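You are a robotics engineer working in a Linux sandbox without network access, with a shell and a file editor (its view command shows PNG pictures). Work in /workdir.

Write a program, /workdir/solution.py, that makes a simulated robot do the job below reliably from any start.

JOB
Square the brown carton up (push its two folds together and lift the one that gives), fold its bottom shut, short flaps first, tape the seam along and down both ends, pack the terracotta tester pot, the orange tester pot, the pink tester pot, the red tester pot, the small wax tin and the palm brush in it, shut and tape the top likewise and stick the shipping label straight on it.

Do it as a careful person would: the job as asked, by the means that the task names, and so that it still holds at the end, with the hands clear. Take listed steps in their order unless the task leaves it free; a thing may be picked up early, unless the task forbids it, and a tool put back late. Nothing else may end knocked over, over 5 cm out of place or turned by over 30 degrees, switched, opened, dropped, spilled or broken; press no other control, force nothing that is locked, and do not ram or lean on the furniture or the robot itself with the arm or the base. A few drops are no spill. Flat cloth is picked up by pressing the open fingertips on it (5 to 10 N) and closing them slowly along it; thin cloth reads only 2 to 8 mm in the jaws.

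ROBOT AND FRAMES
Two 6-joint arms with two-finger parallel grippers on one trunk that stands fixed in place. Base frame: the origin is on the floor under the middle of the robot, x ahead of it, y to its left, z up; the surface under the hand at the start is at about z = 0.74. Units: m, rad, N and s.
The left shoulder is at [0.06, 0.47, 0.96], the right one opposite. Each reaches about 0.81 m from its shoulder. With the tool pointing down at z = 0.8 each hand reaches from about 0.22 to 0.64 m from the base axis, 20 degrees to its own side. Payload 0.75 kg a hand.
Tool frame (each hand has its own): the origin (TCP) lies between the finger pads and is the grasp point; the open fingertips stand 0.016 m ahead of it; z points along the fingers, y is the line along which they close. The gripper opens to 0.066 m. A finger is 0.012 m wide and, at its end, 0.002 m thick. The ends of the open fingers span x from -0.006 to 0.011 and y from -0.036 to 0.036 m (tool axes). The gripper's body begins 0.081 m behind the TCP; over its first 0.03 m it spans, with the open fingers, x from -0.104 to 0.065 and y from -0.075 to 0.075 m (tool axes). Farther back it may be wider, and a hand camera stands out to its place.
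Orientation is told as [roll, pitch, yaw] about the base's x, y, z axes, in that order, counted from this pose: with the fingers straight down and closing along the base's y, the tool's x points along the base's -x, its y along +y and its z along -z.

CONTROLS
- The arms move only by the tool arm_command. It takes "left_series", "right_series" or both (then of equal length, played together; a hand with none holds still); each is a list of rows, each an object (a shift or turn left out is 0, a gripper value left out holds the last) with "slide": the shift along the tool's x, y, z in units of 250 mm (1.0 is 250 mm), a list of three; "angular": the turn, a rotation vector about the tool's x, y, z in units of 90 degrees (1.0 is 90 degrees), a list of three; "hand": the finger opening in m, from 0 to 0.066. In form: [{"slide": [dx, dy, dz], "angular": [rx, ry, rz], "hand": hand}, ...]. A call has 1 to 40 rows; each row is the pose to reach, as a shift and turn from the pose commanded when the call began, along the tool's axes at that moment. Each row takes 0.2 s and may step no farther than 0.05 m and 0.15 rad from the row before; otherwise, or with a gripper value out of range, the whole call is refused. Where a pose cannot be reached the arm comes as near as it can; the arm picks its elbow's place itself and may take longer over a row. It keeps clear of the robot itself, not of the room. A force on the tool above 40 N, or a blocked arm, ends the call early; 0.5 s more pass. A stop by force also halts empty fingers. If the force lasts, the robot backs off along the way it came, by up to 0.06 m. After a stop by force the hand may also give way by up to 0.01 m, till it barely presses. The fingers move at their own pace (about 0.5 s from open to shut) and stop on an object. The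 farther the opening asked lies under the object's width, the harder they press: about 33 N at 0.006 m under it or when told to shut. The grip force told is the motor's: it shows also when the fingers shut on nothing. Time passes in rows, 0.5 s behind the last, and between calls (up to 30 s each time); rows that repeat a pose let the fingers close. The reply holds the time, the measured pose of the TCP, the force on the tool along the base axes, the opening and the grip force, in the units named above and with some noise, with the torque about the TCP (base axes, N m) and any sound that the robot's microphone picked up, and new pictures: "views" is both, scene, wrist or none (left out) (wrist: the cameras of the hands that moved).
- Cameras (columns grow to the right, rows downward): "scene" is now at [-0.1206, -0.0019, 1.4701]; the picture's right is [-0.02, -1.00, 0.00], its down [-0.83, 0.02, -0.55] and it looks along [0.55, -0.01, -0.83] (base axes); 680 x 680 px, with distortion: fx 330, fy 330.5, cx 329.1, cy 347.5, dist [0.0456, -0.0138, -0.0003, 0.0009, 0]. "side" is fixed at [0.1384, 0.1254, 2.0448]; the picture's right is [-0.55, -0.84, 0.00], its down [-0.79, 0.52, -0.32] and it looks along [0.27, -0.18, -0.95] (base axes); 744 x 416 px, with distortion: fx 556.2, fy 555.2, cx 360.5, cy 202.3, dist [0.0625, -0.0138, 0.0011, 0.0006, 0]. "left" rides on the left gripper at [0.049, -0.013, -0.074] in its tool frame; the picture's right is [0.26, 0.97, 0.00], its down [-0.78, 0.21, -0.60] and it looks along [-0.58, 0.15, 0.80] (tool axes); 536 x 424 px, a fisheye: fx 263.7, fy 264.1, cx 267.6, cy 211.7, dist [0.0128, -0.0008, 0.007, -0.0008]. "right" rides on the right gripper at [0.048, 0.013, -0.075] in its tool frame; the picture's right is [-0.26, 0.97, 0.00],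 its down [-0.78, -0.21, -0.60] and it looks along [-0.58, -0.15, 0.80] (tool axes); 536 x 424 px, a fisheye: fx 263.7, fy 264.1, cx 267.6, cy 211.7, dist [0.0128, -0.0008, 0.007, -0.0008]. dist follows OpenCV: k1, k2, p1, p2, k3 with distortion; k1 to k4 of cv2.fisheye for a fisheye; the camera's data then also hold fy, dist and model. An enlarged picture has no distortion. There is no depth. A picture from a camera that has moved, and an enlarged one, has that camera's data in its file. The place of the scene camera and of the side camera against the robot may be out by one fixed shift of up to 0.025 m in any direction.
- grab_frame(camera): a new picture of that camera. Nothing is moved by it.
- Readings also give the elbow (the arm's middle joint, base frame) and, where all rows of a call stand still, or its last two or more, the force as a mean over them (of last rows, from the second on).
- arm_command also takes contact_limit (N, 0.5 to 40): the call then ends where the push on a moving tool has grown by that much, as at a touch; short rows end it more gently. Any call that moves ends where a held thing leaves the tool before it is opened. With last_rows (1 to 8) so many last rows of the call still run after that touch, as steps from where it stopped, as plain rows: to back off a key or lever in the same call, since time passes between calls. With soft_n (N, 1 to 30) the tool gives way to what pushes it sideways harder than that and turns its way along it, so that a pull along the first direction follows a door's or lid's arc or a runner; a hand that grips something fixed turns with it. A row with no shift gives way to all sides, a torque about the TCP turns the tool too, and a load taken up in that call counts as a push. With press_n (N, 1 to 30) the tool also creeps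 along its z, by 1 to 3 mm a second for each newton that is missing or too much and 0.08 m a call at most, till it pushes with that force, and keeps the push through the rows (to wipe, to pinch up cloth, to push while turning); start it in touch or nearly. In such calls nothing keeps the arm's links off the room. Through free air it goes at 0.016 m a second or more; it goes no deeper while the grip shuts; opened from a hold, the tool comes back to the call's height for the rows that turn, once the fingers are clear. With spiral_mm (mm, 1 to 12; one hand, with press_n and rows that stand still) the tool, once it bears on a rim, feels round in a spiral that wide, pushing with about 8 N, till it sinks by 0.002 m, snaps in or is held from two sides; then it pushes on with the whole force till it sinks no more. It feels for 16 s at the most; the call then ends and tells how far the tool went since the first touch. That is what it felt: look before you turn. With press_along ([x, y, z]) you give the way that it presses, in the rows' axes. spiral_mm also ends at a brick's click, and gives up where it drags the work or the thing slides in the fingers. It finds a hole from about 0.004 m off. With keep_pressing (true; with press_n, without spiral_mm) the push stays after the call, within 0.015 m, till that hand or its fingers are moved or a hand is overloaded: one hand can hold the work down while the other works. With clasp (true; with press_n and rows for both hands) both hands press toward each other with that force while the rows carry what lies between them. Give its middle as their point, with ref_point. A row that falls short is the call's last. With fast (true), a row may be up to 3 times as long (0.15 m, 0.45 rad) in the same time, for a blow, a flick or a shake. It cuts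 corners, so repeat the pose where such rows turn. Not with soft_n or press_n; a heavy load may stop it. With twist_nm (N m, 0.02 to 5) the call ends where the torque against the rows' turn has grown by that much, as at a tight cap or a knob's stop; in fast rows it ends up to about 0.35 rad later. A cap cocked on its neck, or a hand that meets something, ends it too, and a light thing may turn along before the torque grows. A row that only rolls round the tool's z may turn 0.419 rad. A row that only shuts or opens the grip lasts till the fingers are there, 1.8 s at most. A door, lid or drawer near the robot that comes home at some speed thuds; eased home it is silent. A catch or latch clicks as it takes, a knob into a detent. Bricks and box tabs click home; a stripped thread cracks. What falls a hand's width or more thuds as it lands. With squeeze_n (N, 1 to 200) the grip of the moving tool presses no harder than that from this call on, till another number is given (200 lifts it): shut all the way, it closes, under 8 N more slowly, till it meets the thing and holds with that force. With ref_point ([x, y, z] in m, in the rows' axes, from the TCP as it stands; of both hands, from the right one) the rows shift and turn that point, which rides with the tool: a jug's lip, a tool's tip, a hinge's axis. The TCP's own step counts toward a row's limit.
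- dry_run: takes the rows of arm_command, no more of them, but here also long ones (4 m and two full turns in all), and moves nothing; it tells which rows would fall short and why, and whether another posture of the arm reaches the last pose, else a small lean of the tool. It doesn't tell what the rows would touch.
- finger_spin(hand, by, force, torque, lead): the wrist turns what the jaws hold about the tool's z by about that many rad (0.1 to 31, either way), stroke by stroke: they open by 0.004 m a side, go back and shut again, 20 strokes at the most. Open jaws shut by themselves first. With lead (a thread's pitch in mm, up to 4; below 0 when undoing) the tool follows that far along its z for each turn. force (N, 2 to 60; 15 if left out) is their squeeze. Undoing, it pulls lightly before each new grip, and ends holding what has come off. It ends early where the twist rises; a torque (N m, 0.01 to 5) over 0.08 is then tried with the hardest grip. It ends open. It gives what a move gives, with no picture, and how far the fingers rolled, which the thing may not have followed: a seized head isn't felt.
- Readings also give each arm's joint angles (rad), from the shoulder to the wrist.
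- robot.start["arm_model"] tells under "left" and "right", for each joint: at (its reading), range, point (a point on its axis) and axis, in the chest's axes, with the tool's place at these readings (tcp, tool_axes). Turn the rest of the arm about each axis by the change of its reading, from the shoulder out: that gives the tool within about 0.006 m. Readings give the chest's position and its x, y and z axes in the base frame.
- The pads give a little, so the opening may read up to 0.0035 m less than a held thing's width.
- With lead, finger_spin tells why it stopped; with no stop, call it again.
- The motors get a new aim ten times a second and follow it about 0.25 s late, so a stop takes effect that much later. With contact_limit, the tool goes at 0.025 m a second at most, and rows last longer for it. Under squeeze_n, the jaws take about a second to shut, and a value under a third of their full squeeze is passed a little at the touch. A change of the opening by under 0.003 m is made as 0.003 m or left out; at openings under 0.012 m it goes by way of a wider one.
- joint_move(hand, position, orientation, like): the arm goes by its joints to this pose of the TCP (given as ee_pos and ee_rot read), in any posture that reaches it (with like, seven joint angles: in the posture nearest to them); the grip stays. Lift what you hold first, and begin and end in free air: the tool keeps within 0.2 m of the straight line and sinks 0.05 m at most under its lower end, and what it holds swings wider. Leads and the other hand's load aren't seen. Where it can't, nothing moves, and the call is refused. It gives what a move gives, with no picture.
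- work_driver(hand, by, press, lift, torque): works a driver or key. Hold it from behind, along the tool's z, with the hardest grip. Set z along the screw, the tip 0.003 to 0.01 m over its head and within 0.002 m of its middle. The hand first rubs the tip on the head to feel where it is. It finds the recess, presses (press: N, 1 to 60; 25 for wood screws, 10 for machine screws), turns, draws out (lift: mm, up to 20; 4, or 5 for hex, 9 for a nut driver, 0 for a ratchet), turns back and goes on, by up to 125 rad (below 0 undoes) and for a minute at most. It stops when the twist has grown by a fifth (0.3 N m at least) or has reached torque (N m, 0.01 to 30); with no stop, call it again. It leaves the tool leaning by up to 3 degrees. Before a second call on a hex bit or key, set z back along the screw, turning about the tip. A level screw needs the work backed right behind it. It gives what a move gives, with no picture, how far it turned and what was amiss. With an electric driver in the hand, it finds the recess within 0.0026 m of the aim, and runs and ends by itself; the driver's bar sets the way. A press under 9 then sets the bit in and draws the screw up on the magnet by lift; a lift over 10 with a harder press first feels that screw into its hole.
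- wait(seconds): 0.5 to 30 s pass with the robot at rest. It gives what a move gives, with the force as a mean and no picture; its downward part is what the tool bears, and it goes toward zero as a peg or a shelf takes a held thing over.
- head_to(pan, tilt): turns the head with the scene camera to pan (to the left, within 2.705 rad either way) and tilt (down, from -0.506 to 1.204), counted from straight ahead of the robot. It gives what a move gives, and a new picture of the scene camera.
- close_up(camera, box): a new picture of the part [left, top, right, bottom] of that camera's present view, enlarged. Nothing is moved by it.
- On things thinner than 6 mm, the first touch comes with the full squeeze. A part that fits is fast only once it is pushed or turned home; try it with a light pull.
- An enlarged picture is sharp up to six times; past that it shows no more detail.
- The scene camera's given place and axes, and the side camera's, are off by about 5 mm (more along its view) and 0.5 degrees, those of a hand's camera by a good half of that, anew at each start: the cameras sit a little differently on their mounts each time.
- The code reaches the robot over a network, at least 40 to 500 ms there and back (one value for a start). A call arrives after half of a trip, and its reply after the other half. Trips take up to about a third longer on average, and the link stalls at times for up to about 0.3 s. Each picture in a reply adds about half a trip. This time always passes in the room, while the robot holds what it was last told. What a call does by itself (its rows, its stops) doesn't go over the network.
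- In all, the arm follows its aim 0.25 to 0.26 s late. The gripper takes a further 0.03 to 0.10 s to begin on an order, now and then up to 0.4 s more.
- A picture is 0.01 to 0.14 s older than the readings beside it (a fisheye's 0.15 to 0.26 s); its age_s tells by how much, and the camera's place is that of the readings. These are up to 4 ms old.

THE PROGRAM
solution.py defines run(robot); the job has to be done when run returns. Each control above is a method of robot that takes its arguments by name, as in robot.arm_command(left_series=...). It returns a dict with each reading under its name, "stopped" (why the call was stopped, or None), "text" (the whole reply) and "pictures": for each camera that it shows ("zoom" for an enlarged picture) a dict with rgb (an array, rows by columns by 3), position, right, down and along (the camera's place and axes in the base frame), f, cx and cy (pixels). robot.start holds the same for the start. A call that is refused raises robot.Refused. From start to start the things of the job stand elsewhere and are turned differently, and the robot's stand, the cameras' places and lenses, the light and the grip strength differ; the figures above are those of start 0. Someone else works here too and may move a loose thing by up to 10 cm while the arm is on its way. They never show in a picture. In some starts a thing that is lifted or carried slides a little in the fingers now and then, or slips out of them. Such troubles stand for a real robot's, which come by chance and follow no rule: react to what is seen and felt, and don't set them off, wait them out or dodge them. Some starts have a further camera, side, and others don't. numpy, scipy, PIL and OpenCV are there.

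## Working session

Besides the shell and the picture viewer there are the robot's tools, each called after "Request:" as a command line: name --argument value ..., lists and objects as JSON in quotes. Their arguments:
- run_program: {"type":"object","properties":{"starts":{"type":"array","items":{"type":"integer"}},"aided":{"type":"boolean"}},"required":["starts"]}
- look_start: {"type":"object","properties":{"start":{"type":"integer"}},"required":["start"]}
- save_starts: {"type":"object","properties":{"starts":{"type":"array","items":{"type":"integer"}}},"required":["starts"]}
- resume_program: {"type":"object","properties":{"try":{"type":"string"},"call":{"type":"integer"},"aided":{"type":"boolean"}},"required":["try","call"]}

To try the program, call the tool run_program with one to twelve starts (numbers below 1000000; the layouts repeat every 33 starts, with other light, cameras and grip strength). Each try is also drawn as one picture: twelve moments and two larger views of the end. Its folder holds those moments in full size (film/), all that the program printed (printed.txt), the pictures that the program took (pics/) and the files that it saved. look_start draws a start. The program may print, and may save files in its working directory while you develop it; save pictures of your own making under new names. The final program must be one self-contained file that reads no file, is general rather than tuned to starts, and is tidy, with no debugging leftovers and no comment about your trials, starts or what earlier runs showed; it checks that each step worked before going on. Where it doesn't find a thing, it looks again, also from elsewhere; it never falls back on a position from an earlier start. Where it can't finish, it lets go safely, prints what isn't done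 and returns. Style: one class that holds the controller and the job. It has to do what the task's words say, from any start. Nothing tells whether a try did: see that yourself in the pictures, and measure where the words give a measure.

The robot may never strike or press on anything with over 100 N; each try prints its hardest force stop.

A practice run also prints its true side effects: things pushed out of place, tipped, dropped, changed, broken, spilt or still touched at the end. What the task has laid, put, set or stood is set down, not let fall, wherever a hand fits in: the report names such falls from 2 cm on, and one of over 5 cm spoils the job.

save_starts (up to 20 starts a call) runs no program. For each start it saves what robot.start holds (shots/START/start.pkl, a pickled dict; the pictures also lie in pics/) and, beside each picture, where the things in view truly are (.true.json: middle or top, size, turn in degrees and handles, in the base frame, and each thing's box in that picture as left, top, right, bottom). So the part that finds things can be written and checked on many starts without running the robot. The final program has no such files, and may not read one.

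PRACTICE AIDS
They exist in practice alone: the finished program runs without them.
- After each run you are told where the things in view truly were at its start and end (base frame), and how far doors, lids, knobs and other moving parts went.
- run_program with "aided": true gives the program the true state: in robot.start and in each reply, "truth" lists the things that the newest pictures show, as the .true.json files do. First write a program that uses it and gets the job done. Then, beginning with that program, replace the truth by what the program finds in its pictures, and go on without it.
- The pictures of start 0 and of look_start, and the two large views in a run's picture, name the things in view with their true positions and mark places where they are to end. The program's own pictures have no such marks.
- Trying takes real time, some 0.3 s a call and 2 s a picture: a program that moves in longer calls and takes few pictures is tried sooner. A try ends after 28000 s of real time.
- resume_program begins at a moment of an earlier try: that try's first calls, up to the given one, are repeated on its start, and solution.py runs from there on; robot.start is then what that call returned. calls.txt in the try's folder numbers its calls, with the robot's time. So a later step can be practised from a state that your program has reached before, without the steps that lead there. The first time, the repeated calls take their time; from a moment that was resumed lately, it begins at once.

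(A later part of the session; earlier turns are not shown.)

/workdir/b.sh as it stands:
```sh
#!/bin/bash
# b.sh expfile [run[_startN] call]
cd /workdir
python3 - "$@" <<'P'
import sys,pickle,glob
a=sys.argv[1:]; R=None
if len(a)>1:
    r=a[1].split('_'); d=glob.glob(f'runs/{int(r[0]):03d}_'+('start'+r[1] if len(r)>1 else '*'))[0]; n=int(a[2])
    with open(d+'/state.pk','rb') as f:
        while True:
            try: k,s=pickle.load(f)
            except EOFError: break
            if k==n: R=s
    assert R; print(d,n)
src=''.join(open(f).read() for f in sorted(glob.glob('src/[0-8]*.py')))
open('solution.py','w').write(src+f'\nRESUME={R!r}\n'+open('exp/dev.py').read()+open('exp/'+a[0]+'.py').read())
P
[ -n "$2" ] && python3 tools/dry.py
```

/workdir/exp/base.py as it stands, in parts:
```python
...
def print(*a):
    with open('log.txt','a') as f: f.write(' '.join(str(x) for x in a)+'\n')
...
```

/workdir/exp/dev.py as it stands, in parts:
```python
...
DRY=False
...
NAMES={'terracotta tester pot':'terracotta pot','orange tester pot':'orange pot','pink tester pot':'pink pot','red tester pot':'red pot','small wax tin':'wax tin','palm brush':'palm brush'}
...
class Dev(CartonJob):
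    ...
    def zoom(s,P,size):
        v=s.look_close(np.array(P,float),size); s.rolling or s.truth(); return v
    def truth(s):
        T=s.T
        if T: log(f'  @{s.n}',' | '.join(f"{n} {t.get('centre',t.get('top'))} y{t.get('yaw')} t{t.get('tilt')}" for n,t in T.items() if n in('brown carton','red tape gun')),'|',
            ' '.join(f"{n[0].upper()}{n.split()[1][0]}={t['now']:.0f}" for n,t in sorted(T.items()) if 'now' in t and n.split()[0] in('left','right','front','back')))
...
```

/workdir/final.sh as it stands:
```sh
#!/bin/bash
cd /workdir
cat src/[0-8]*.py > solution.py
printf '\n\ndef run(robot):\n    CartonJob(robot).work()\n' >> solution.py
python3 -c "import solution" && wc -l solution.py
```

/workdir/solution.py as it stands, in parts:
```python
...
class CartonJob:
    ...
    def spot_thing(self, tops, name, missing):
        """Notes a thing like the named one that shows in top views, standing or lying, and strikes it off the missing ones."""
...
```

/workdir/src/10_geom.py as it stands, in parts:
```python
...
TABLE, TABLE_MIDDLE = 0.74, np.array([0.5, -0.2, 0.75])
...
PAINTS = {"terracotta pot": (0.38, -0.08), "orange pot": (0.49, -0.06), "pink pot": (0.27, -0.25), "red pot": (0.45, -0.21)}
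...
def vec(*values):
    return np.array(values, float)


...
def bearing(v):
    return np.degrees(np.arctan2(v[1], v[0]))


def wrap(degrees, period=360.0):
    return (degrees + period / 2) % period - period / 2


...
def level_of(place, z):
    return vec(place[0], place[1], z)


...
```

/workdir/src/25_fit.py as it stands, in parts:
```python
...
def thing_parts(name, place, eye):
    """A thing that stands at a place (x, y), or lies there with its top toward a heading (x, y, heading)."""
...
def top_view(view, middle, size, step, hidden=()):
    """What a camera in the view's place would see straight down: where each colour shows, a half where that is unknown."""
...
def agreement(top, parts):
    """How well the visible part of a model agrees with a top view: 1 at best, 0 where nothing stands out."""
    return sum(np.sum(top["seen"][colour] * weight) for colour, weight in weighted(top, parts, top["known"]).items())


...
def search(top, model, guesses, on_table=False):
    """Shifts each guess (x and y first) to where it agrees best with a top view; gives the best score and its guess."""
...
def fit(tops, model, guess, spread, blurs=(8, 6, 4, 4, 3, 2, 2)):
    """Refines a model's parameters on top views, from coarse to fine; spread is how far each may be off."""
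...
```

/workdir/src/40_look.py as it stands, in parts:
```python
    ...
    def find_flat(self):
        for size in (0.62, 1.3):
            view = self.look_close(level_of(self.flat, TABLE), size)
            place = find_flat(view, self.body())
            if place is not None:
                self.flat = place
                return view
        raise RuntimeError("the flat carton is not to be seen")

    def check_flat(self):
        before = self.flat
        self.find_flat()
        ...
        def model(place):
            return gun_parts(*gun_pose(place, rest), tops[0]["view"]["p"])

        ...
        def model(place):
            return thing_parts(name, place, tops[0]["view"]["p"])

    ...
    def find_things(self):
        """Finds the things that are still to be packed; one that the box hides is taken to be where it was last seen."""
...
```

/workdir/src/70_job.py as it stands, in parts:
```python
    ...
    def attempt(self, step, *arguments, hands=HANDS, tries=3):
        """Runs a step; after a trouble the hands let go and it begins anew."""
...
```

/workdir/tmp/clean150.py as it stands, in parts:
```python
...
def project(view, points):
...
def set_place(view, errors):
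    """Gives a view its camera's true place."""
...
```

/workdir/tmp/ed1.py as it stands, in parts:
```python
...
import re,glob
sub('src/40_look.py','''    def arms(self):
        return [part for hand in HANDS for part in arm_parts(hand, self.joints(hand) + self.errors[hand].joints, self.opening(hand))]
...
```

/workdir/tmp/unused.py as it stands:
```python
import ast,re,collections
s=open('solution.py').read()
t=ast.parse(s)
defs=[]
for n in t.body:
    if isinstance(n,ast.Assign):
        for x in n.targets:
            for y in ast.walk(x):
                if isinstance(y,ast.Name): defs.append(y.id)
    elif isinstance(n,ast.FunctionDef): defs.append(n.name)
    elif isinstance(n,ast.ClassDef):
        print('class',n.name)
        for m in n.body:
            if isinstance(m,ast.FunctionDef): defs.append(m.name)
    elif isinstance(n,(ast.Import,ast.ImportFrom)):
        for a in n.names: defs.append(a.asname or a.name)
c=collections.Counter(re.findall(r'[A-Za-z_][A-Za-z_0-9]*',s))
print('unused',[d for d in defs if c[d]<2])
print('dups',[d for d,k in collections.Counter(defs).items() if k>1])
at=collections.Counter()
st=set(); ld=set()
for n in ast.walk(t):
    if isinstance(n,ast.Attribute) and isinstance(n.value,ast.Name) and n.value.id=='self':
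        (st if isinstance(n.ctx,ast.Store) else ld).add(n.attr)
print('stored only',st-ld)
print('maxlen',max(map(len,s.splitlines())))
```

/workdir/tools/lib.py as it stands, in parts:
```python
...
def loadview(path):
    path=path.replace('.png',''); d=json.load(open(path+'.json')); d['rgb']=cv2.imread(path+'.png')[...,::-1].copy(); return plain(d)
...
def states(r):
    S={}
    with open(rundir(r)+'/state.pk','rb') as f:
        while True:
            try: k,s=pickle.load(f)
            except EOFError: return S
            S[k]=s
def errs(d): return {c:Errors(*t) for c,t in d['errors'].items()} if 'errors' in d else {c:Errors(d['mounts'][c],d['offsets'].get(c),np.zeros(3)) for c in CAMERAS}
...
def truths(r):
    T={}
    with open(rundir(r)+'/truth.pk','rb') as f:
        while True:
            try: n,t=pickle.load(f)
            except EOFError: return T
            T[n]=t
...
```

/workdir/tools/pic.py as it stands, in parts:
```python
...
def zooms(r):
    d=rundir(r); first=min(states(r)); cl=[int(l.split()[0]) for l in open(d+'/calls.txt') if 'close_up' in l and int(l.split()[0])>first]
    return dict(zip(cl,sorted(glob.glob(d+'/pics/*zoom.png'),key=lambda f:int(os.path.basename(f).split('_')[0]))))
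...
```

```bash
cd /workdir; cat > tmp/ly.py <<'E'
from tools.pic import *
import collections
seen=set(); cnt=collections.Counter()
for d in sorted(glob.glob('runs/1[2-5]*'),reverse=True):
    r=d[5:8]+'_'+d.split('start')[1]
    if not os.path.exists(d+'/truth.pk') or not glob.glob(d+'/pics/*zoom.png'): continue
    try: T=truths(r); z=zooms(r)
    except Exception as e: continue
    S=None
    for n in sorted(z):
        if n not in T: continue
        for name,long in NAMES.items():
            t=T[n].get(long)
            if not t or name=='wax tin': continue
            lying=t.get('tilt',0)>60; c=vec(*t['centre'])
            if c[2]>0.775 or (not lying and (name!='palm brush' or cnt[0]>45 or n<60)): continue
            key=(d.split('start')[1],name,round(c[0],2),round(c[1],2))
            if key in seen: continue
            v=loadview(z[n])
            if v['f']<1500: continue
            S=S or states(r)
            if n not in S: continue
            st=pickle.loads(S[n]); v.update(camera='scene',q=None); set_place(v,errs(st)); v['table']=st['tables']['scene']
            uv=project(v,c[None])[0]; h,w=v['rgb'].shape[:2]
            if not (0.3*w<uv[0]<0.7*w and 0.3*h<uv[1]<0.7*h): continue
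            seen.add(key); cnt[int(lying)]+=1
            top=top_view(v,level_of(c,TABLE+.04),.14,.14/300,st.get('box',[])); model=lambda p: thing_parts(name,p,v['p'])
            ps,qs=fit([top],model,c[:2],(.01,.01))
            g=search(top_view(v,level_of(c,TABLE+.04),.14,.002,st.get('box',[])),model,[np.r_[c[:2],a] for a in range(0,360,30)],True)[1]
            pl,ql=fit([top],model,g,(.01,.01,12))
            print(r,n,name,'LYING' if lying else 'up','stand %.2f lie %.2f'%(qs,ql),'off ray %d'%abs(wrap(pl[2]-bearing(c-v['p']),180)),flush=True)
E
timeout 500 ./py tmp/ly.py > tmp/ly.txt; grep LYING tmp/ly.txt; grep " up " tmp/ly.txt | awk '{print $7"/"$9}' | sort | tr '\n' ' '
```

```text
0.56/0.46 0.62/0.56 0.63/0.52 0.65/0.52 0.69/0.58 0.69/0.59 0.73/0.60 0.73/0.63 0.74/0.67 0.75/0.68 0.78/0.71 0.79/0.67 0.79/0.70 0.80/0.71 0.81/0.64 0.81/0.64 0.81/0.65 0.81/0.67 0.82/0.65 0.82/0.66 0.82/0.71 0.82/0.71 0.82/0.72 0.82/0.72 0.82/0.73 0.83/0.66 0.83/0.67 0.83/0.67 0.84/0.66 0.84/0.70 0.85/0.66 0.85/0.67 0.85/0.68 0.86/0.68 0.86/0.75 0.87/0.70 0.87/0.75 0.89/0.80 
```

```bash
cd /workdir; cat > tmp/ed2.py <<'E'
from tools.ed import *
sub('src/40_look.py','''        if place is not None:
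            if name in PAINTS:''','''        if place is not None:
            if may_lie:
                # Seen at a slant, a thing that stands looks much like one that lies along the line of sight.
                sight = bearing(level_of(place, 0) - top["p"])
                rivals = [fit([top], model, np.r_[place[:2], yaw], (0.01, 0.01, 12)[:2 + len(yaw)])[0] for yaw in ([], [sight], [sight + 180])]
                place = max([place] + rivals, key=lambda rival: agreement(top, model(rival)))
            if name in PAINTS:''')
E
./py tmp/ed2.py; sed -n '/^def fit/,/^def find_flat/p' src/25_fit.py | head -22; cat > exp/e107.py <<'E'
def script(b):
    b.upset=True; b.things={}
    if not DRY: b.find_things()
    b.attempt(b.make_room) if not DRY else None
E
./b.sh e107 157_31 185
```

```text
def fit(tops, model, guess, spread, blurs=(8, 6, 4, 4, 3, 2, 2)):
    """Refines a model's parameters on top views, from coarse to fine; spread is how far each may be off."""
    colours = sorted({colour for _, colour in model(guess)} & set(COLOURS))

    def flatten(pictures, blur):
        return np.concatenate([cv2.GaussianBlur(cv2.resize(picture[colour] * top["known"], None, fx=1 / blur, fy=1 / blur,
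                                                           interpolation=cv2.INTER_AREA), (0, 0), 0.8).ravel()
                               for top, picture in zip(tops, pictures) for colour in colours])

    def drawn(x, blur):
        parts = model(guess + x * spread)
        return flatten([painted(top, parts) for top in tops], blur)

    x, spread = np.zeros(len(guess)), np.array(spread)
    for blur in blurs:
        slopes = np.array([drawn(x + d, blur) - drawn(x - d, blur) for d in 0.1 * np.eye(len(x))]) / 0.2
        miss = drawn(x, blur) - flatten([top["seen"] for top in tops], blur)
        x -= np.linalg.solve(slopes @ slopes.T + np.eye(len(x)), slopes @ miss + x)
    return guess + x * spread, np.mean([agreement(top, model(guess + x * spread)) for top in tops])


def find_flat(view, hidden):
runs/157_start31 185
DRY t=0 ok
```

Request:
resume_program --try "157_start31" --call 185 --aided true

```text
start 31: the program ran to its end; ended at 485 s after 98 calls; force stops 0; side effects: none; picture: runs/159_start31/film.png
truly, at the start (base frame, m): brown carton middle [0.43, -0.255, 0.742], turned -90.0 degrees; terracotta tester pot middle [0.473, -0.057, 0.766], turned -179.0 degrees; brown carton inside top [0.385, -0.255, 0.823], turned -90.0 degrees; orange tester pot middle [0.301, -0.032, 0.766], turned -87.0 degrees; pink tester pot middle [0.375, -0.1, 0.766], turned 19.0 degrees; red tester pot middle [0.39, 0.044, 0.766], turned -45.0 degrees; small wax tin middle [0.279, -0.096, 0.754], turned 92.0 degrees; palm brush middle [0.6, -0.182, 0.771], turned -152.0 degrees; shipping label middle [0.59, -0.025, 0.815], turned -90.0 degrees; brown carton back wall middle [0.43, -0.415, 0.751], turned to 178.0 degrees (shut 90.0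, open 0.0); brown carton back bottom flap middle [0.339, -0.415, 0.751], turned to 0.0 degrees (shut 90.0, open 0.0); brown carton front bottom flap middle [0.339, -0.255, 0.742], turned to 0.0 degrees (shut 90.0, open 0.0); brown carton left wall middle [0.43, -0.225, 0.748], turned to 2.0 degrees (shut 90.0, open 0.0); brown carton left bottom flap middle [0.343, -0.225, 0.748], turned to 0.0 degrees (shut 90.0, open 0.0); brown carton back top flap middle [0.521, -0.415, 0.751], turned to 0.0 degrees (shut 90.0, open 0.0); brown carton front top flap middle [0.521, -0.255, 0.742], turned to 0.0 degrees (shut 90.0, open 0.0)
truly, at the end (base frame, m): brown carton middle [0.334, -0.155, 0.742], turned -78.0 degrees; terracotta tester pot middle [0.615, -0.52, 0.766], turned 136.0 degrees; brown carton inside top [0.291, -0.164, 0.823], turned -78.0 degrees; orange tester pot middle [0.606, -0.261, 0.762], turned 105.0 degrees; pink tester pot middle [0.61, -0.345, 0.766], turned 0.0 degrees; red tester pot middle [0.39, 0.044, 0.766], turned -45.0 degrees; small wax tin middle [0.612, -0.42, 0.754], turned 49.0 degrees; palm brush middle [0.614, -0.605, 0.771], turned 166.0 degrees; shipping label middle [0.59, -0.025, 0.815], turned -90.0 degrees; brown carton right bottom flap middle [0.288, -0.359, 0.745], turned to -0.0 degrees (shut 90.0, open 0.0); brown carton back bottom flap middle [0.278, -0.33, 0.751], turned to 0.0 degrees (shut 90.0, open 0.0); brown carton back wall middle [0.367, -0.311, 0.751], turned to 178.0 degrees (shut 90.0, open 0.0); red tape gun middle [0.464, -0.666, 0.769], turned 10.0 degrees; brown carton back top flap middle [0.457, -0.292, 0.751], turned to 0.2 degrees (shut 90.0, open 0.0); brown carton front bottom flap middle [0.245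, -0.174, 0.742], turned to 0.0 degrees (shut 90.0, open 0.0); spindle middle [0.365, -0.915, 0.808], turned -90.0 degrees
truly, parts that move: brown carton back wall turns from 90 (shut) to 0 (open) degrees: 178 at the start, 178 to 178 on the way, 178 at the end; brown carton back bottom flap turns from 90 (shut) to 0 (open) degrees: 0 at the start, 0 to 0 on the way, 0 at the end; brown carton front bottom flap turns from 90 (shut) to 0 (open) degrees: 0 at the start, 0 to 0 on the way, 0 at the end; brown carton left wall turns from 90 (shut) to 0 (open) degrees: 2 at the start, 2 to 2 on the way, 2 at the end; brown carton left bottom flap turns from 90 (shut) to 0 (open) degrees: 0 at the start, 0 to 0 on the way, 0 at the end; brown carton back top flap turns from 90 (shut) to 0 (open) degrees: 0 at the start, 0 to 0.2 on the way, 0.2 at the end; brown carton front top flap turns from 90 (shut) to 0 (open) degrees: 0 at the start, 0 to 0 on the way, 0 at the end; brown carton left top flap turns from 90 (shut) to 0 (open) degrees: 0 at the start, 0 to 0 on the way, 0 at the end
```

```bash
cd /workdir; grep " things \|!!\|confirm" runs/159_start31/log.txt | cut -c1-190; cat > exp/e108.py <<'E'
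def script(b):
    b.upset=True; b.things={}
    if not DRY: b.find_things()
E
./b.sh e108 158_31 68
```

```text
  #193 things ter[614,-524]e[-1,-4] ora[414,-68]L-2e[2,-3] red[394,41]e[4,-3] pin[610,-349]e[0,-4] wax[611,-424]e[-1,-4] pal[608,-265]e[-1,-4]
  #202 things ter[614,-524]e[-1,-4] ora[414,-68]L-2e[2,-3] red[394,41]e[4,-3] pin[610,-349]e[0,-4] wax[611,-424]e[-1,-4] pal[608,-264]e[-1,-3]
  #209 confirm [ 1 -2] q 0.79 err [ 1 -5]
  #234 confirm [1 0] q 0.86 err [ 3 -3]
runs/158_start31 68
DRY t=0 ok
```

Request:
resume_program --try "158_start31" --call 68 --aided true

```text
start 31: the program ran to its end; ended at 148 s after 8 calls; force stops 0; side effects: none; picture: runs/160_start31/film.png
truly, at the start (base frame, m): brown carton middle [0.43, -0.255, 0.742], turned -90.0 degrees; terracotta tester pot middle [0.473, -0.057, 0.766], turned -179.0 degrees; brown carton inside top [0.385, -0.255, 0.823], turned -90.0 degrees; orange tester pot middle [0.301, -0.032, 0.766], turned -87.0 degrees; pink tester pot middle [0.375, -0.1, 0.766], turned 19.0 degrees; red tester pot middle [0.39, 0.044, 0.766], turned -45.0 degrees; small wax tin middle [0.279, -0.096, 0.754], turned 92.0 degrees; palm brush middle [0.6, -0.182, 0.771], turned -152.0 degrees; shipping label middle [0.59, -0.025, 0.815], turned -90.0 degrees; brown carton back wall middle [0.43, -0.415, 0.751], turned to 178.0 degrees (shut 90.0, open 0.0); brown carton back bottom flap middle [0.339, -0.415, 0.751], turned to 0.0 degrees (shut 90.0, open 0.0); brown carton front bottom flap middle [0.339, -0.255, 0.742], turned to 0.0 degrees (shut 90.0, open 0.0); brown carton left wall middle [0.43, -0.225, 0.748], turned to 2.0 degrees (shut 90.0, open 0.0); brown carton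 left bottom flap middle [0.343, -0.225, 0.748], turned to 0.0 degrees (shut 90.0, open 0.0); brown carton back top flap middle [0.521, -0.415, 0.751], turned to 0.0 degrees (shut 90.0, open 0.0); brown carton front top flap middle [0.521, -0.255, 0.742], turned to 0.0 degrees (shut 90.0, open 0.0)
truly, at the end (base frame, m): brown carton middle [0.43, -0.255, 0.742], turned -90.0 degrees; terracotta tester pot middle [0.473, -0.057, 0.766], turned -179.0 degrees; brown carton inside top [0.385, -0.255, 0.823], turned -90.0 degrees; orange tester pot middle [0.301, -0.032, 0.766], turned -87.0 degrees; pink tester pot middle [0.375, -0.1, 0.766], turned 19.0 degrees; red tester pot middle [0.39, 0.044, 0.766], turned -45.0 degrees; small wax tin middle [0.279, -0.096, 0.754], turned 92.0 degrees; palm brush middle [0.6, -0.182, 0.771], turned -152.0 degrees; shipping label middle [0.59, -0.025, 0.815], turned -90.0 degrees; brown carton back bottom flap middle [0.339, -0.415, 0.751], turned to 0.0 degrees (shut 90.0, open 0.0); brown carton back wall middle [0.43, -0.415, 0.751], turned to 178.0 degrees (shut 90.0, open 0.0); red tape gun middle [0.464, -0.666, 0.769], turned 10.0 degrees; brown carton back top flap middle [0.521, -0.415, 0.751], turned to 0.0 degrees (shut 90.0, open 0.0); brown carton front bottom flap middle [0.339, -0.255, 0.742], turned to 0.0 degrees (shut 90.0, open 0.0); brown carton left bottom flap middle [0.343, -0.225, 0.748], turned to 0.0 degrees (shut 90.0, open 0.0); brown carton left wall middle [0.43, -0.225, 0.748], turned to 2.0 degrees (shut 90.0, open 0.0)
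truly, parts that move: brown carton back wall turns from 90 (shut) to 0 (open) degrees: 178 at the start, 178 to 178 on the way, 178 at the end; brown carton back bottom flap turns from 90 (shut) to 0 (open) degrees: 0 at the start, 0 to 0 on the way, 0 at the end; brown carton front bottom flap turns from 90 (shut) to 0 (open) degrees: 0 at the start, 0 to 0 on the way, 0 at the end; brown carton left wall turns from 90 (shut) to 0 (open) degrees: 2 at the start, 2 to 2 on the way, 2 at the end; brown carton left bottom flap turns from 90 (shut) to 0 (open) degrees: 0 at the start, 0 to 0 on the way, 0 at the end; brown carton back top flap turns from 90 (shut) to 0 (open) degrees: 0 at the start, 0 to 0 on the way, 0 at the end; brown carton front top flap turns from 90 (shut) to 0 (open) degrees: 0 at the start, 0 to 0 on the way, 0 at the end; brown carton left top flap turns from 90 (shut) to 0 (open) degrees: 0 at the start, 0 to 0 on the way, 0 at the end
```

```bash
cd /workdir; grep " things \|!!\|confirm" runs/160_start31/log.txt | cut -c1-190; ./final.sh; python3 tmp/unused.py; rm -rf src_bak160; cp -r src src_bak160; cp solution.py tmp/solution_161.py
df -h /workdir | tail -1
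```

```text
  #76 things ter[475,-60]e[2,-3] red[393,42]e[3,-2] pin[377,-102]e[2,-2] ora[304,-33]e[3,-1] wax[281,-97]e[2,-1] pal[600,-185]e[0,-3]
2047 solution.py
class CartonJob
unused ['__init__']
dups ['postures', 'find_flat']
stored only set()
maxlen 169
/dev/vda        252G  5.1G   77G   7% /
```

Request:
run_program --starts '[64,57,100,101,102,103,104,105,106,107,108,109]'

```text
start 64: the program ran to its end; ended at 1350 s after 752 calls; force stops 0; side effects: none; picture: runs/161_start64/film.png
truly, at the start (base frame, m): brown carton middle [0.43, -0.255, 0.742], turned -90.0 degrees; terracotta tester pot middle [0.473, -0.057, 0.766], turned -179.0 degrees; brown carton inside top [0.385, -0.255, 0.823], turned -90.0 degrees; orange tester pot middle [0.301, -0.032, 0.766], turned -87.0 degrees; pink tester pot middle [0.375, -0.1, 0.766], turned 19.0 degrees; red tester pot middle [0.39, 0.044, 0.766], turned -45.0 degrees; small wax tin middle [0.279, -0.096, 0.754], turned 92.0 degrees; palm brush middle [0.6, -0.182, 0.771], turned -152.0 degrees; shipping label middle [0.59, -0.025, 0.815], turned -90.0 degrees; brown carton left bottom flap middle [0.343, -0.225, 0.748], turned to 0.0 degrees (shut 90.0, open 0.0); brown carton left wall middle [0.43, -0.225, 0.748], turned to 2.0 degrees (shut 90.0, open 0.0); brown carton front bottom flap middle [0.339, -0.255, 0.742], turned to 0.0 degrees (shut 90.0, open 0.0); label feeder middle [0.616, -0.025, 0.777], turned -90.0 degrees; brown carton left top flap middle [0.517, -0.225, 0.748], turned to 0.0 degrees (shut 90.0, open 0.0); brown carton back bottom flap middle [0.339, -0.415, 0.751], turned to 0.0 degrees (shut 90.0, open 0.0); brown carton back wall middle [0.43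, -0.415, 0.751], turned to 178.0 degrees (shut 90.0, open 0.0)
truly, at the end (base frame, m): brown carton middle [0.466, -0.148, 0.792], turned -59.0 degrees; terracotta tester pot middle [0.439, -0.174, 0.769], turned 168.0 degrees; brown carton inside top [0.396, -0.19, 0.748], turned -59.0 degrees; orange tester pot middle [0.361, -0.222, 0.769], turned 57.0 degrees; pink tester pot middle [0.464, -0.222, 0.773], turned -37.0 degrees; red tester pot middle [0.398, -0.265, 0.773], turned -172.0 degrees; small wax tin middle [0.396, -0.111, 0.761], turned 130.0 degrees; palm brush middle [0.337, -0.16, 0.778], turned -66.0 degrees; shipping label middle [0.364, -0.208, 0.845], turned -150.0 degrees; red tape gun middle [0.466, -0.668, 0.769], turned 11.0 degrees; brown carton right top flap middle [0.434, -0.253, 0.839], turned to 89.9 degrees (shut 90.0, open 0.0); brown carton back top flap middle [0.363, -0.215, 0.843], turned to 90.2 degrees (shut 90.0, open 0.0); brown carton back wall middle [0.328, -0.236, 0.792], turned to 91.3 degrees (shut 90.0, open 0.0); brown carton right wall middle [0.455, -0.287, 0.792], turned to 88.7 degrees (shut 90.0, open 0.0); brown carton back bottom flap middle [0.363, -0.215, 0.742], turned to 90.0 degrees (shut 90.0, open 0.0); brown carton front top flap middle [0.431, -0.169, 0.843], turned to 90.2 degrees (shut 90.0, open 0.0)
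truly, parts that move: brown carton left bottom flap turns from 90 (shut) to 0 (open) degrees: 0 at the start, 0 to 104.9 on the way, 89.7 at the end; brown carton left wall turns from 90 (shut) to 0 (open) degrees: 2 at the start, 2 to 134.8 on the way, 88.7 at the end; brown carton front bottom flap turns from 90 (shut) to 0 (open) degrees: 0 at the start, -1.2 to 90.3 on the way, 90 at the end; brown carton left top flap turns from 90 (shut) to 0 (open) degrees: 0 at the start, 0 to 102.5 on the way, 89.9 at the end; brown carton back bottom flap turns from 90 (shut) to 0 (open) degrees: 0 at the start, 0 to 90.3 on the way, 90 at the end; brown carton back wall turns from 90 (shut) to 0 (open) degrees: 178 at the start, 45.2 to 178 on the way, 91.3 at the end; brown carton front top flap turns from 90 (shut) to 0 (open) degrees: 0 at the start, -0.6 to 90.3 on the way, 90.2 at the end; brown carton back top flap turns from 90 (shut) to 0 (open) degrees: 0 at the start, -0.4 to 90.3 on the way, 90.2 at the end
The carton is packed, taped and labelled.

start 57: the program ran to its end; ended at 1430 s after 807 calls; force stops 0; side effects: none; picture: runs/161_start57/film.png
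truly, at the start (base frame, m): brown carton middle [0.43, -0.155, 0.742], turned -90.0 degrees; terracotta tester pot middle [0.468, 0.009, 0.766], turned -20.0 degrees; brown carton inside top [0.385, -0.155, 0.823], turned -90.0 degrees; orange tester pot middle [0.28, 0.125, 0.766], turned 24.0 degrees; pink tester pot middle [0.611, -0.063, 0.766], turned 48.0 degrees; red tester pot middle [0.558, 0.185, 0.766], turned 136.0 degrees; small wax tin middle [0.392, 0.006, 0.754], turned 14.0 degrees; palm brush middle [0.392, 0.165, 0.771], turned 116.0 degrees; shipping label middle [0.59, 0.075, 0.815], turned -90.0 degrees; brown carton left bottom flap middle [0.343, -0.125, 0.748], turned to 0.0 degrees (shut 90.0, open 0.0); label feeder middle [0.616, 0.075, 0.777], turned -90.0 degrees; brown carton front bottom flap middle [0.339, -0.155, 0.742], turned to 0.0 degrees (shut 90.0, open 0.0); brown carton left wall middle [0.43, -0.125, 0.748], turned to 2.0 degrees (shut 90.0, open 0.0); brown carton back bottom flap middle [0.339, -0.315, 0.751], turned to 0.0 degrees (shut 90.0, open 0.0); brown carton back wall middle [0.43, -0.315, 0.751], turned to 178.0 degrees (shut 90.0, open 0.0); brown carton left top flap middle [0.517, -0.125, 0.748], turned to 0.0 degrees (shut 90.0, open 0.0)
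truly, at the end (base frame, m): brown carton middle [0.466, -0.15, 0.792], turned -59.0 degrees; terracotta tester pot middle [0.441, -0.176, 0.769], turned -40.0 degrees; orange tester pot middle [0.359, -0.223, 0.769], turned 141.0 degrees; pink tester pot middle [0.468, -0.226, 0.773], turned 0.0 degrees; small wax tin middle [0.4, -0.118, 0.761], turned 29.0 degrees; palm brush middle [0.333, -0.162, 0.778], turned -132.0 degrees; shipping label middle [0.37, -0.209, 0.845], turned -148.0 degrees; red tape gun middle [0.467, -0.564, 0.769], turned 10.0 degrees; brown carton right top flap middle [0.433, -0.255, 0.839], turned to 89.9 degrees (shut 90.0, open 0.0); brown carton back top flap middle [0.363, -0.217, 0.843], turned to 90.2 degrees (shut 90.0, open 0.0); brown carton back wall middle [0.328, -0.238, 0.792], turned to 91.5 degrees (shut 90.0, open 0.0); brown carton right wall middle [0.454, -0.29, 0.792], turned to 88.5 degrees (shut 90.0, open 0.0); spindle middle [0.365, -0.815, 0.808], turned -90.0 degrees; brown carton back bottom flap middle [0.363, -0.217, 0.742], turned to 90.0 degrees (shut 90.0, open 0.0); spindle middle [0.365, -0.875, 0.808], turned -90.0 degrees; brown carton front top flap middle [0.431, -0.171, 0.843], turned to 90.2 degrees (shut 90.0, open 0.0)
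truly, parts that move: brown carton left bottom flap turns from 90 (shut) to 0 (open) degrees: 0 at the start, 0 to 103.3 on the way, 89.7 at the end; brown carton front bottom flap turns from 90 (shut) to 0 (open) degrees: 0 at the start, -0.9 to 90.3 on the way, 90 at the end; brown carton left wall turns from 90 (shut) to 0 (open) degrees: 2 at the start, 2 to 135 on the way, 88.5 at the end; brown carton back bottom flap turns from 90 (shut) to 0 (open) degrees: 0 at the start, 0 to 90.3 on the way, 90 at the end; brown carton back wall turns from 90 (shut) to 0 (open) degrees: 178 at the start, 45 to 178 on the way, 91.5 at the end; brown carton left top flap turns from 90 (shut) to 0 (open) degrees: 0 at the start, 0 to 102.3 on the way, 89.9 at the end; brown carton front top flap turns from 90 (shut) to 0 (open) degrees: 0 at the start, -1 to 90.3 on the way, 90.2 at the end; brown carton back top flap turns from 90 (shut) to 0 (open) degrees: 0 at the start, -0.3 to 90.3 on the way, 90.2 at the end
The carton is packed, taped and labelled.

start 100: the program ran to its end; ended at 1455 s after 851 calls; force stops 0; side effects: none; picture: runs/161_start100/film.png
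truly, at the start (base frame, m): brown carton middle [0.419, -0.204, 0.742], turned -86.0 degrees; terracotta tester pot middle [0.334, -0.029, 0.766], turned -31.0 degrees; brown carton inside top [0.374, -0.207, 0.823], turned -86.0 degrees; orange tester pot middle [0.353, 0.105, 0.766], turned -20.0 degrees; pink tester pot middle [0.303, 0.196, 0.766], turned -135.0 degrees; red tester pot middle [0.539, 0.071, 0.766], turned 92.0 degrees; small wax tin middle [0.429, 0.147, 0.754], turned 89.0 degrees; palm brush middle [0.451, -0.007, 0.771], turned -180.0 degrees; shipping label middle [0.631, 0.092, 0.815], turned -74.0 degrees; brown carton left wall middle [0.417, -0.174, 0.748], turned to 2.0 degrees (shut 90.0, open 0.0); brown carton left bottom flap middle [0.33, -0.18, 0.748], turned to 0.0 degrees (shut 90.0, open 0.0); brown carton front bottom flap middle [0.328, -0.21, 0.742], turned to 0.0 degrees (shut 90.0, open 0.0); brown carton back wall middle [0.43, -0.364, 0.751], turned to 178.0 degrees (shut 90.0, open 0.0); brown carton left top flap middle [0.504, -0.168, 0.748], turned to 0.0 degrees (shut 90.0, open 0.0); brown carton front top flap middle [0.51, -0.198, 0.742], turned to 0.0 degrees (shut 90.0, open 0.0); brown carton back bottom flap middle [0.338, -0.37, 0.751], turned to 0.0 degrees (shut 90.0, open 0.0)
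truly, at the end (base frame, m): brown carton middle [0.467, -0.147, 0.792], turned -60.0 degrees; terracotta tester pot middle [0.437, -0.171, 0.769], turned -53.0 degrees; brown carton inside top [0.396, -0.188, 0.748], turned -60.0 degrees; orange tester pot middle [0.362, -0.216, 0.769], turned 122.0 degrees; pink tester pot middle [0.466, -0.222, 0.773], turned 161.0 degrees; red tester pot middle [0.399, -0.264, 0.773], turned -113.0 degrees; small wax tin middle [0.401, -0.115, 0.761], turned 102.0 degrees; palm brush middle [0.335, -0.156, 0.778], turned -109.0 degrees; shipping label middle [0.368, -0.208, 0.845], turned -152.0 degrees; brown carton right top flap middle [0.433, -0.251, 0.839], turned to 89.9 degrees (shut 90.0, open 0.0); brown carton back top flap middle [0.362, -0.212, 0.843], turned to 90.2 degrees (shut 90.0, open 0.0); brown carton back wall middle [0.327, -0.233, 0.792], turned to 91.2 degrees (shut 90.0, open 0.0); brown carton right wall middle [0.454, -0.286, 0.792], turned to 88.8 degrees (shut 90.0, open 0.0); spindle middle [0.365, -0.815, 0.808], turned -90.0 degrees; red tape gun middle [0.552, -0.585, 0.769], turned 29.0 degrees; brown carton back bottom flap middle [0.362, -0.212, 0.742], turned to 90.0 degrees (shut 90.0, open 0.0)
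truly, parts that move: brown carton left wall turns from 90 (shut) to 0 (open) degrees: 2 at the start, 2 to 134.9 on the way, 88.8 at the end; brown carton left bottom flap turns from 90 (shut) to 0 (open) degrees: 0 at the start, 0 to 105.5 on the way, 89.7 at the end; brown carton front bottom flap turns from 90 (shut) to 0 (open) degrees: 0 at the start, 0 to 90.3 on the way, 90 at the end; brown carton back wall turns from 90 (shut) to 0 (open) degrees: 178 at the start, 45.1 to 178 on the way, 91.2 at the end; brown carton left top flap turns from 90 (shut) to 0 (open) degrees: 0 at the start, 0 to 103.1 on the way, 89.9 at the end; brown carton front top flap turns from 90 (shut) to 0 (open) degrees: 0 at the start, -1.4 to 90.3 on the way, 90.2 at the end; brown carton back bottom flap turns from 90 (shut) to 0 (open) degrees: 0 at the start, 0 to 90.3 on the way, 90 at the end; brown carton back top flap turns from 90 (shut) to 0 (open) degrees: 0 at the start, 0 to 90.3 on the way, 90.2 at the end
The carton is packed, taped and labelled.

start 101: the program ran to its end; ended at 1620 s after 829 calls; force stops 0; side effects: none; picture: runs/161_start101/film.png
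truly, at the start (base frame, m): brown carton middle [0.39, -0.278, 0.742], turned -8.0 degrees; terracotta tester pot middle [0.316, -0.032, 0.766], turned -95.0 degrees; brown carton inside top [0.384, -0.322, 0.823], turned -8.0 degrees; orange tester pot middle [0.465, 0.098, 0.766], turned 41.0 degrees; pink tester pot middle [0.394, -0.043, 0.766], turned -125.0 degrees; red tester pot middle [0.314, 0.066, 0.766], turned 125.0 degrees; small wax tin middle [0.59, 0.079, 0.754], turned 3.0 degrees; palm brush middle [0.473, -0.083, 0.771], turned 91.0 degrees; shipping label middle [0.571, -0.049, 0.815], turned -100.0 degrees; brown carton left wall middle [0.36, -0.274, 0.748], turned to 2.0 degrees (shut 90.0, open 0.0); brown carton left bottom flap middle [0.348, -0.36, 0.748], turned to 0.0 degrees (shut 90.0, open 0.0); brown carton front bottom flap middle [0.377, -0.368, 0.742], turned to 0.0 degrees (shut 90.0, open 0.0); brown carton left top flap middle [0.373, -0.187, 0.748], turned to 0.0 degrees (shut 90.0, open 0.0); brown carton front top flap middle [0.403, -0.187, 0.742], turned to 0.0 degrees (shut 90.0, open 0.0); brown carton back wall middle [0.549, -0.3, 0.751], turned to 178.0 degrees (shut 90.0, open 0.0); brown carton back bottom flap middle [0.536, -0.39, 0.751], turned to 0.0 degrees (shut 90.0, open 0.0)
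truly, at the end (base frame, m): brown carton middle [0.459, -0.157, 0.792], turned -59.0 degrees; terracotta tester pot middle [0.425, -0.173, 0.769], turned -150.0 degrees; brown carton inside top [0.389, -0.199, 0.748], turned -59.0 degrees; orange tester pot middle [0.347, -0.225, 0.769], turned 175.0 degrees; pink tester pot middle [0.453, -0.23, 0.773], turned -133.0 degrees; red tester pot middle [0.387, -0.274, 0.773], turned 10.0 degrees; small wax tin middle [0.392, -0.122, 0.761], turned 23.0 degrees; palm brush middle [0.314, -0.164, 0.778], turned -124.0 degrees; shipping label middle [0.353, -0.221, 0.845], turned -148.0 degrees; red tape gun middle [0.453, -0.612, 0.769], turned -12.0 degrees; brown carton right top flap middle [0.426, -0.262, 0.839], turned to 89.9 degrees (shut 90.0, open 0.0); brown carton back top flap middle [0.356, -0.224, 0.843], turned to 90.2 degrees (shut 90.0, open 0.0); brown carton back wall middle [0.321, -0.245, 0.792], turned to 91.6 degrees (shut 90.0, open 0.0); brown carton right wall middle [0.448, -0.297, 0.792], turned to 88.4 degrees (shut 90.0, open 0.0); brown carton back bottom flap middle [0.356, -0.224, 0.742], turned to 90.0 degrees (shut 90.0, open 0.0); brown carton front top flap middle [0.424, -0.178, 0.843], turned to 90.2 degrees (shut 90.0, open 0.0)
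truly, parts that move: brown carton left wall turns from 90 (shut) to 0 (open) degrees: 2 at the start, 2 to 134.7 on the way, 88.4 at the end; brown carton left bottom flap turns from 90 (shut) to 0 (open) degrees: 0 at the start, 0 to 104.4 on the way, 89.7 at the end; brown carton front bottom flap turns from 90 (shut) to 0 (open) degrees: 0 at the start, 0 to 90.3 on the way, 90 at the end; brown carton left top flap turns from 90 (shut) to 0 (open) degrees: 0 at the start, 0 to 102.8 on the way, 89.9 at the end; brown carton front top flap turns from 90 (shut) to 0 (open) degrees: 0 at the start, -0.3 to 90.3 on the way, 90.2 at the end; brown carton back wall turns from 90 (shut) to 0 (open) degrees: 178 at the start, 45.3 to 178 on the way, 91.6 at the end; brown carton back bottom flap turns from 90 (shut) to 0 (open) degrees: 0 at the start, 0 to 90.3 on the way, 90 at the end; brown carton back top flap turns from 90 (shut) to 0 (open) degrees: 0 at the start, -0.7 to 90.3 on the way, 90.2 at the end
The carton is packed, taped and labelled.

start 102: the program ran to its end; ended at 1948 s after 899 calls; force stops 0; side effects: none; picture: runs/161_start102/film.png
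truly, at the start (base frame, m): brown carton middle [0.402, -0.207, 0.742], turned -60.0 degrees; terracotta tester pot middle [0.314, 0.042, 0.766], turned -68.0 degrees; brown carton inside top [0.364, -0.229, 0.823], turned -60.0 degrees; orange tester pot middle [0.292, 0.152, 0.766], turned -49.0 degrees; pink tester pot middle [0.423, 0.021, 0.766], turned -81.0 degrees; red tester pot middle [0.39, 0.131, 0.766], turned -46.0 degrees; small wax tin middle [0.497, 0.121, 0.754], turned 28.0 degrees; palm brush middle [0.534, -0.03, 0.771], turned -21.0 degrees; shipping label middle [0.621, 0.074, 0.815], turned -90.0 degrees; brown carton left bottom flap middle [0.311, -0.225, 0.748], turned to 0.0 degrees (shut 90.0, open 0.0); brown carton front bottom flap middle [0.323, -0.253, 0.742], turned to 0.0 degrees (shut 90.0, open 0.0); brown carton left wall middle [0.387, -0.181, 0.748], turned to 2.0 degrees (shut 90.0, open 0.0); brown carton back bottom flap middle [0.403, -0.391, 0.751], turned to 0.0 degrees (shut 90.0, open 0.0); brown carton back wall middle [0.482, -0.345, 0.751], turned to 178.0 degrees (shut 90.0, open 0.0); brown carton left top flap middle [0.463, -0.137, 0.748], turned to 0.0 degrees (shut 90.0, open 0.0); brown carton front top flap middle [0.481, -0.161, 0.742], turned to 0.0 degrees (shut 90.0, open 0.0)
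truly, at the end (base frame, m): brown carton middle [0.468, -0.146, 0.792], turned -59.0 degrees; terracotta tester pot middle [0.433, -0.174, 0.769], turned -104.0 degrees; brown carton inside top [0.398, -0.188, 0.748], turned -59.0 degrees; orange tester pot middle [0.357, -0.221, 0.769], turned 113.0 degrees; pink tester pot middle [0.465, -0.227, 0.773], turned 124.0 degrees; red tester pot middle [0.394, -0.268, 0.773], turned 156.0 degrees; small wax tin middle [0.397, -0.111, 0.761], turned 35.0 degrees; palm brush middle [0.328, -0.159, 0.778], turned 102.0 degrees; shipping label middle [0.364, -0.204, 0.845], turned -148.0 degrees; red tape gun middle [0.458, -0.586, 0.769], turned -10.0 degrees; brown carton right top flap middle [0.434, -0.251, 0.839], turned to 89.9 degrees (shut 90.0, open 0.0); brown carton back top flap middle [0.364, -0.211, 0.843], turned to 90.2 degrees (shut 90.0, open 0.0); brown carton back wall middle [0.329, -0.232, 0.792], turned to 91.3 degrees (shut 90.0, open 0.0); brown carton right wall middle [0.456, -0.285, 0.792], turned to 88.7 degrees (shut 90.0, open 0.0); spindle middle [0.365, -0.815, 0.808], turned -90.0 degrees; brown carton back bottom flap middle [0.364, -0.211, 0.742], turned to 90.0 degrees (shut 90.0, open 0.0)
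truly, parts that move: brown carton left bottom flap turns from 90 (shut) to 0 (open) degrees: 0 at the start, 0 to 102.8 on the way, 89.7 at the end; brown carton front bottom flap turns from 90 (shut) to 0 (open) degrees: 0 at the start, -0.4 to 90.3 on the way, 90 at the end; brown carton left wall turns from 90 (shut) to 0 (open) degrees: 2 at the start, 2 to 134.5 on the way, 88.7 at the end; brown carton back bottom flap turns from 90 (shut) to 0 (open) degrees: 0 at the start, 0 to 90.3 on the way, 90 at the end; brown carton back wall turns from 90 (shut) to 0 (open) degrees: 178 at the start, 45.5 to 178 on the way, 91.3 at the end; brown carton left top flap turns from 90 (shut) to 0 (open) degrees: 0 at the start, 0 to 103.3 on the way, 89.9 at the end; brown carton front top flap turns from 90 (shut) to 0 (open) degrees: 0 at the start, -1.8 to 90.3 on the way, 90.2 at the end; brown carton back top flap turns from 90 (shut) to 0 (open) degrees: 0 at the start, -0.5 to 90.3 on the way, 90.2 at the end
Trouble: the folds didn't give.
Trouble: stopped in row 5 (right hand): the held thing left the tool; the commanded pose is now the measured one.
The carton is packed, taped and labelled.

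start 103: the program ran to its end; ended at 1550 s after 841 calls; force stops 0; side effects: none; picture: runs/161_start103/film.png
truly, at the start (base frame, m): terracotta tester pot middle [0.456, 0.105, 0.766], turned -129.0 degrees; brown carton inside top [0.481, -0.133, 0.823], turned -130.0 degrees; orange tester pot middle [0.364, 0.097, 0.766], turned 123.0 degrees; pink tester pot middle [0.471, 0.18, 0.766], turned 92.0 degrees; red tester pot middle [0.384, 0.18, 0.766], turned 179.0 degrees; small wax tin middle [0.573, 0.18, 0.754], turned 83.0 degrees; palm brush middle [0.558, 0.081, 0.771], turned -86.0 degrees; shipping label middle [0.672, 0.127, 0.815], turned -72.0 degrees; brown carton back bottom flap middle [0.343, -0.226, 0.751], turned to 0.0 degrees (shut 90.0, open 0.0); brown carton right bottom flap middle [0.327, -0.252, 0.745], turned to -0.0 degrees (shut 90.0, open 0.0); brown carton front bottom flap middle [0.445, -0.103, 0.742], turned to 0.0 degrees (shut 90.0, open 0.0); brown carton back wall middle [0.414, -0.285, 0.751], turned to 178.0 degrees (shut 90.0, open 0.0); brown carton left bottom flap middle [0.467, -0.082, 0.748], turned to 0.0 degrees (shut 90.0, open 0.0); brown carton left wall middle [0.535, -0.138, 0.748], turned to 2.0 degrees (shut 90.0, open 0.0); brown carton back top flap middle [0.484, -0.343, 0.751], turned to 0.0 degrees (shut 90.0, open 0.0); brown carton front top flap middle [0.586, -0.22, 0.742], turned to 0.0 degrees (shut 90.0, open 0.0)
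truly, at the end (base frame, m): brown carton middle [0.465, -0.144, 0.792], turned -59.0 degrees; terracotta tester pot middle [0.429, -0.179, 0.769], turned -154.0 degrees; brown carton inside top [0.396, -0.186, 0.748], turned -59.0 degrees; orange tester pot middle [0.363, -0.218, 0.769], turned -93.0 degrees; pink tester pot middle [0.466, -0.225, 0.773], turned 20.0 degrees; red tester pot middle [0.398, -0.266, 0.773], turned 18.0 degrees; small wax tin middle [0.399, -0.121, 0.761], turned 90.0 degrees; palm brush middle [0.332, -0.158, 0.778], turned 26.0 degrees; shipping label middle [0.368, -0.203, 0.845], turned -151.0 degrees; spindle middle [0.415, -0.765, 0.808], turned -90.0 degrees; brown carton right top flap middle [0.433, -0.25, 0.839], turned to 89.9 degrees (shut 90.0, open 0.0); brown carton back top flap middle [0.363, -0.212, 0.843], turned to 90.2 degrees (shut 90.0, open 0.0); brown carton back wall middle [0.328, -0.233, 0.792], turned to 91.8 degrees (shut 90.0, open 0.0); brown carton right wall middle [0.455, -0.284, 0.792], turned to 88.2 degrees (shut 90.0, open 0.0); red tape gun middle [0.544, -0.525, 0.769], turned 7.0 degrees; spindle middle [0.415, -0.825, 0.808], turned -90.0 degrees
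truly, parts that move: brown carton back bottom flap turns from 90 (shut) to 0 (open) degrees: 0 at the start, 0 to 90.3 on the way, 90 at the end; brown carton right bottom flap turns from 90 (shut) to 0 (open) degrees: -0 at the start, -0 to 101 on the way, 89.7 at the end; brown carton front bottom flap turns from 90 (shut) to 0 (open) degrees: 0 at the start, -0.2 to 90.3 on the way, 90 at the end; brown carton back wall turns from 90 (shut) to 0 (open) degrees: 178 at the start, 45 to 178 on the way, 91.8 at the end; brown carton left bottom flap turns from 90 (shut) to 0 (open) degrees: 0 at the start, 0 to 104.4 on the way, 89.7 at the end; brown carton left wall turns from 90 (shut) to 0 (open) degrees: 2 at the start, 2 to 135 on the way, 88.2 at the end; brown carton back top flap turns from 90 (shut) to 0 (open) degrees: 0 at the start, 0 to 90.3 on the way, 90.2 at the end; brown carton front top flap turns from 90 (shut) to 0 (open) degrees: 0 at the start, -0.9 to 90.3 on the way, 90.2 at the end
Trouble: the terracotta pot is not where it was.
The carton is packed, taped and labelled.

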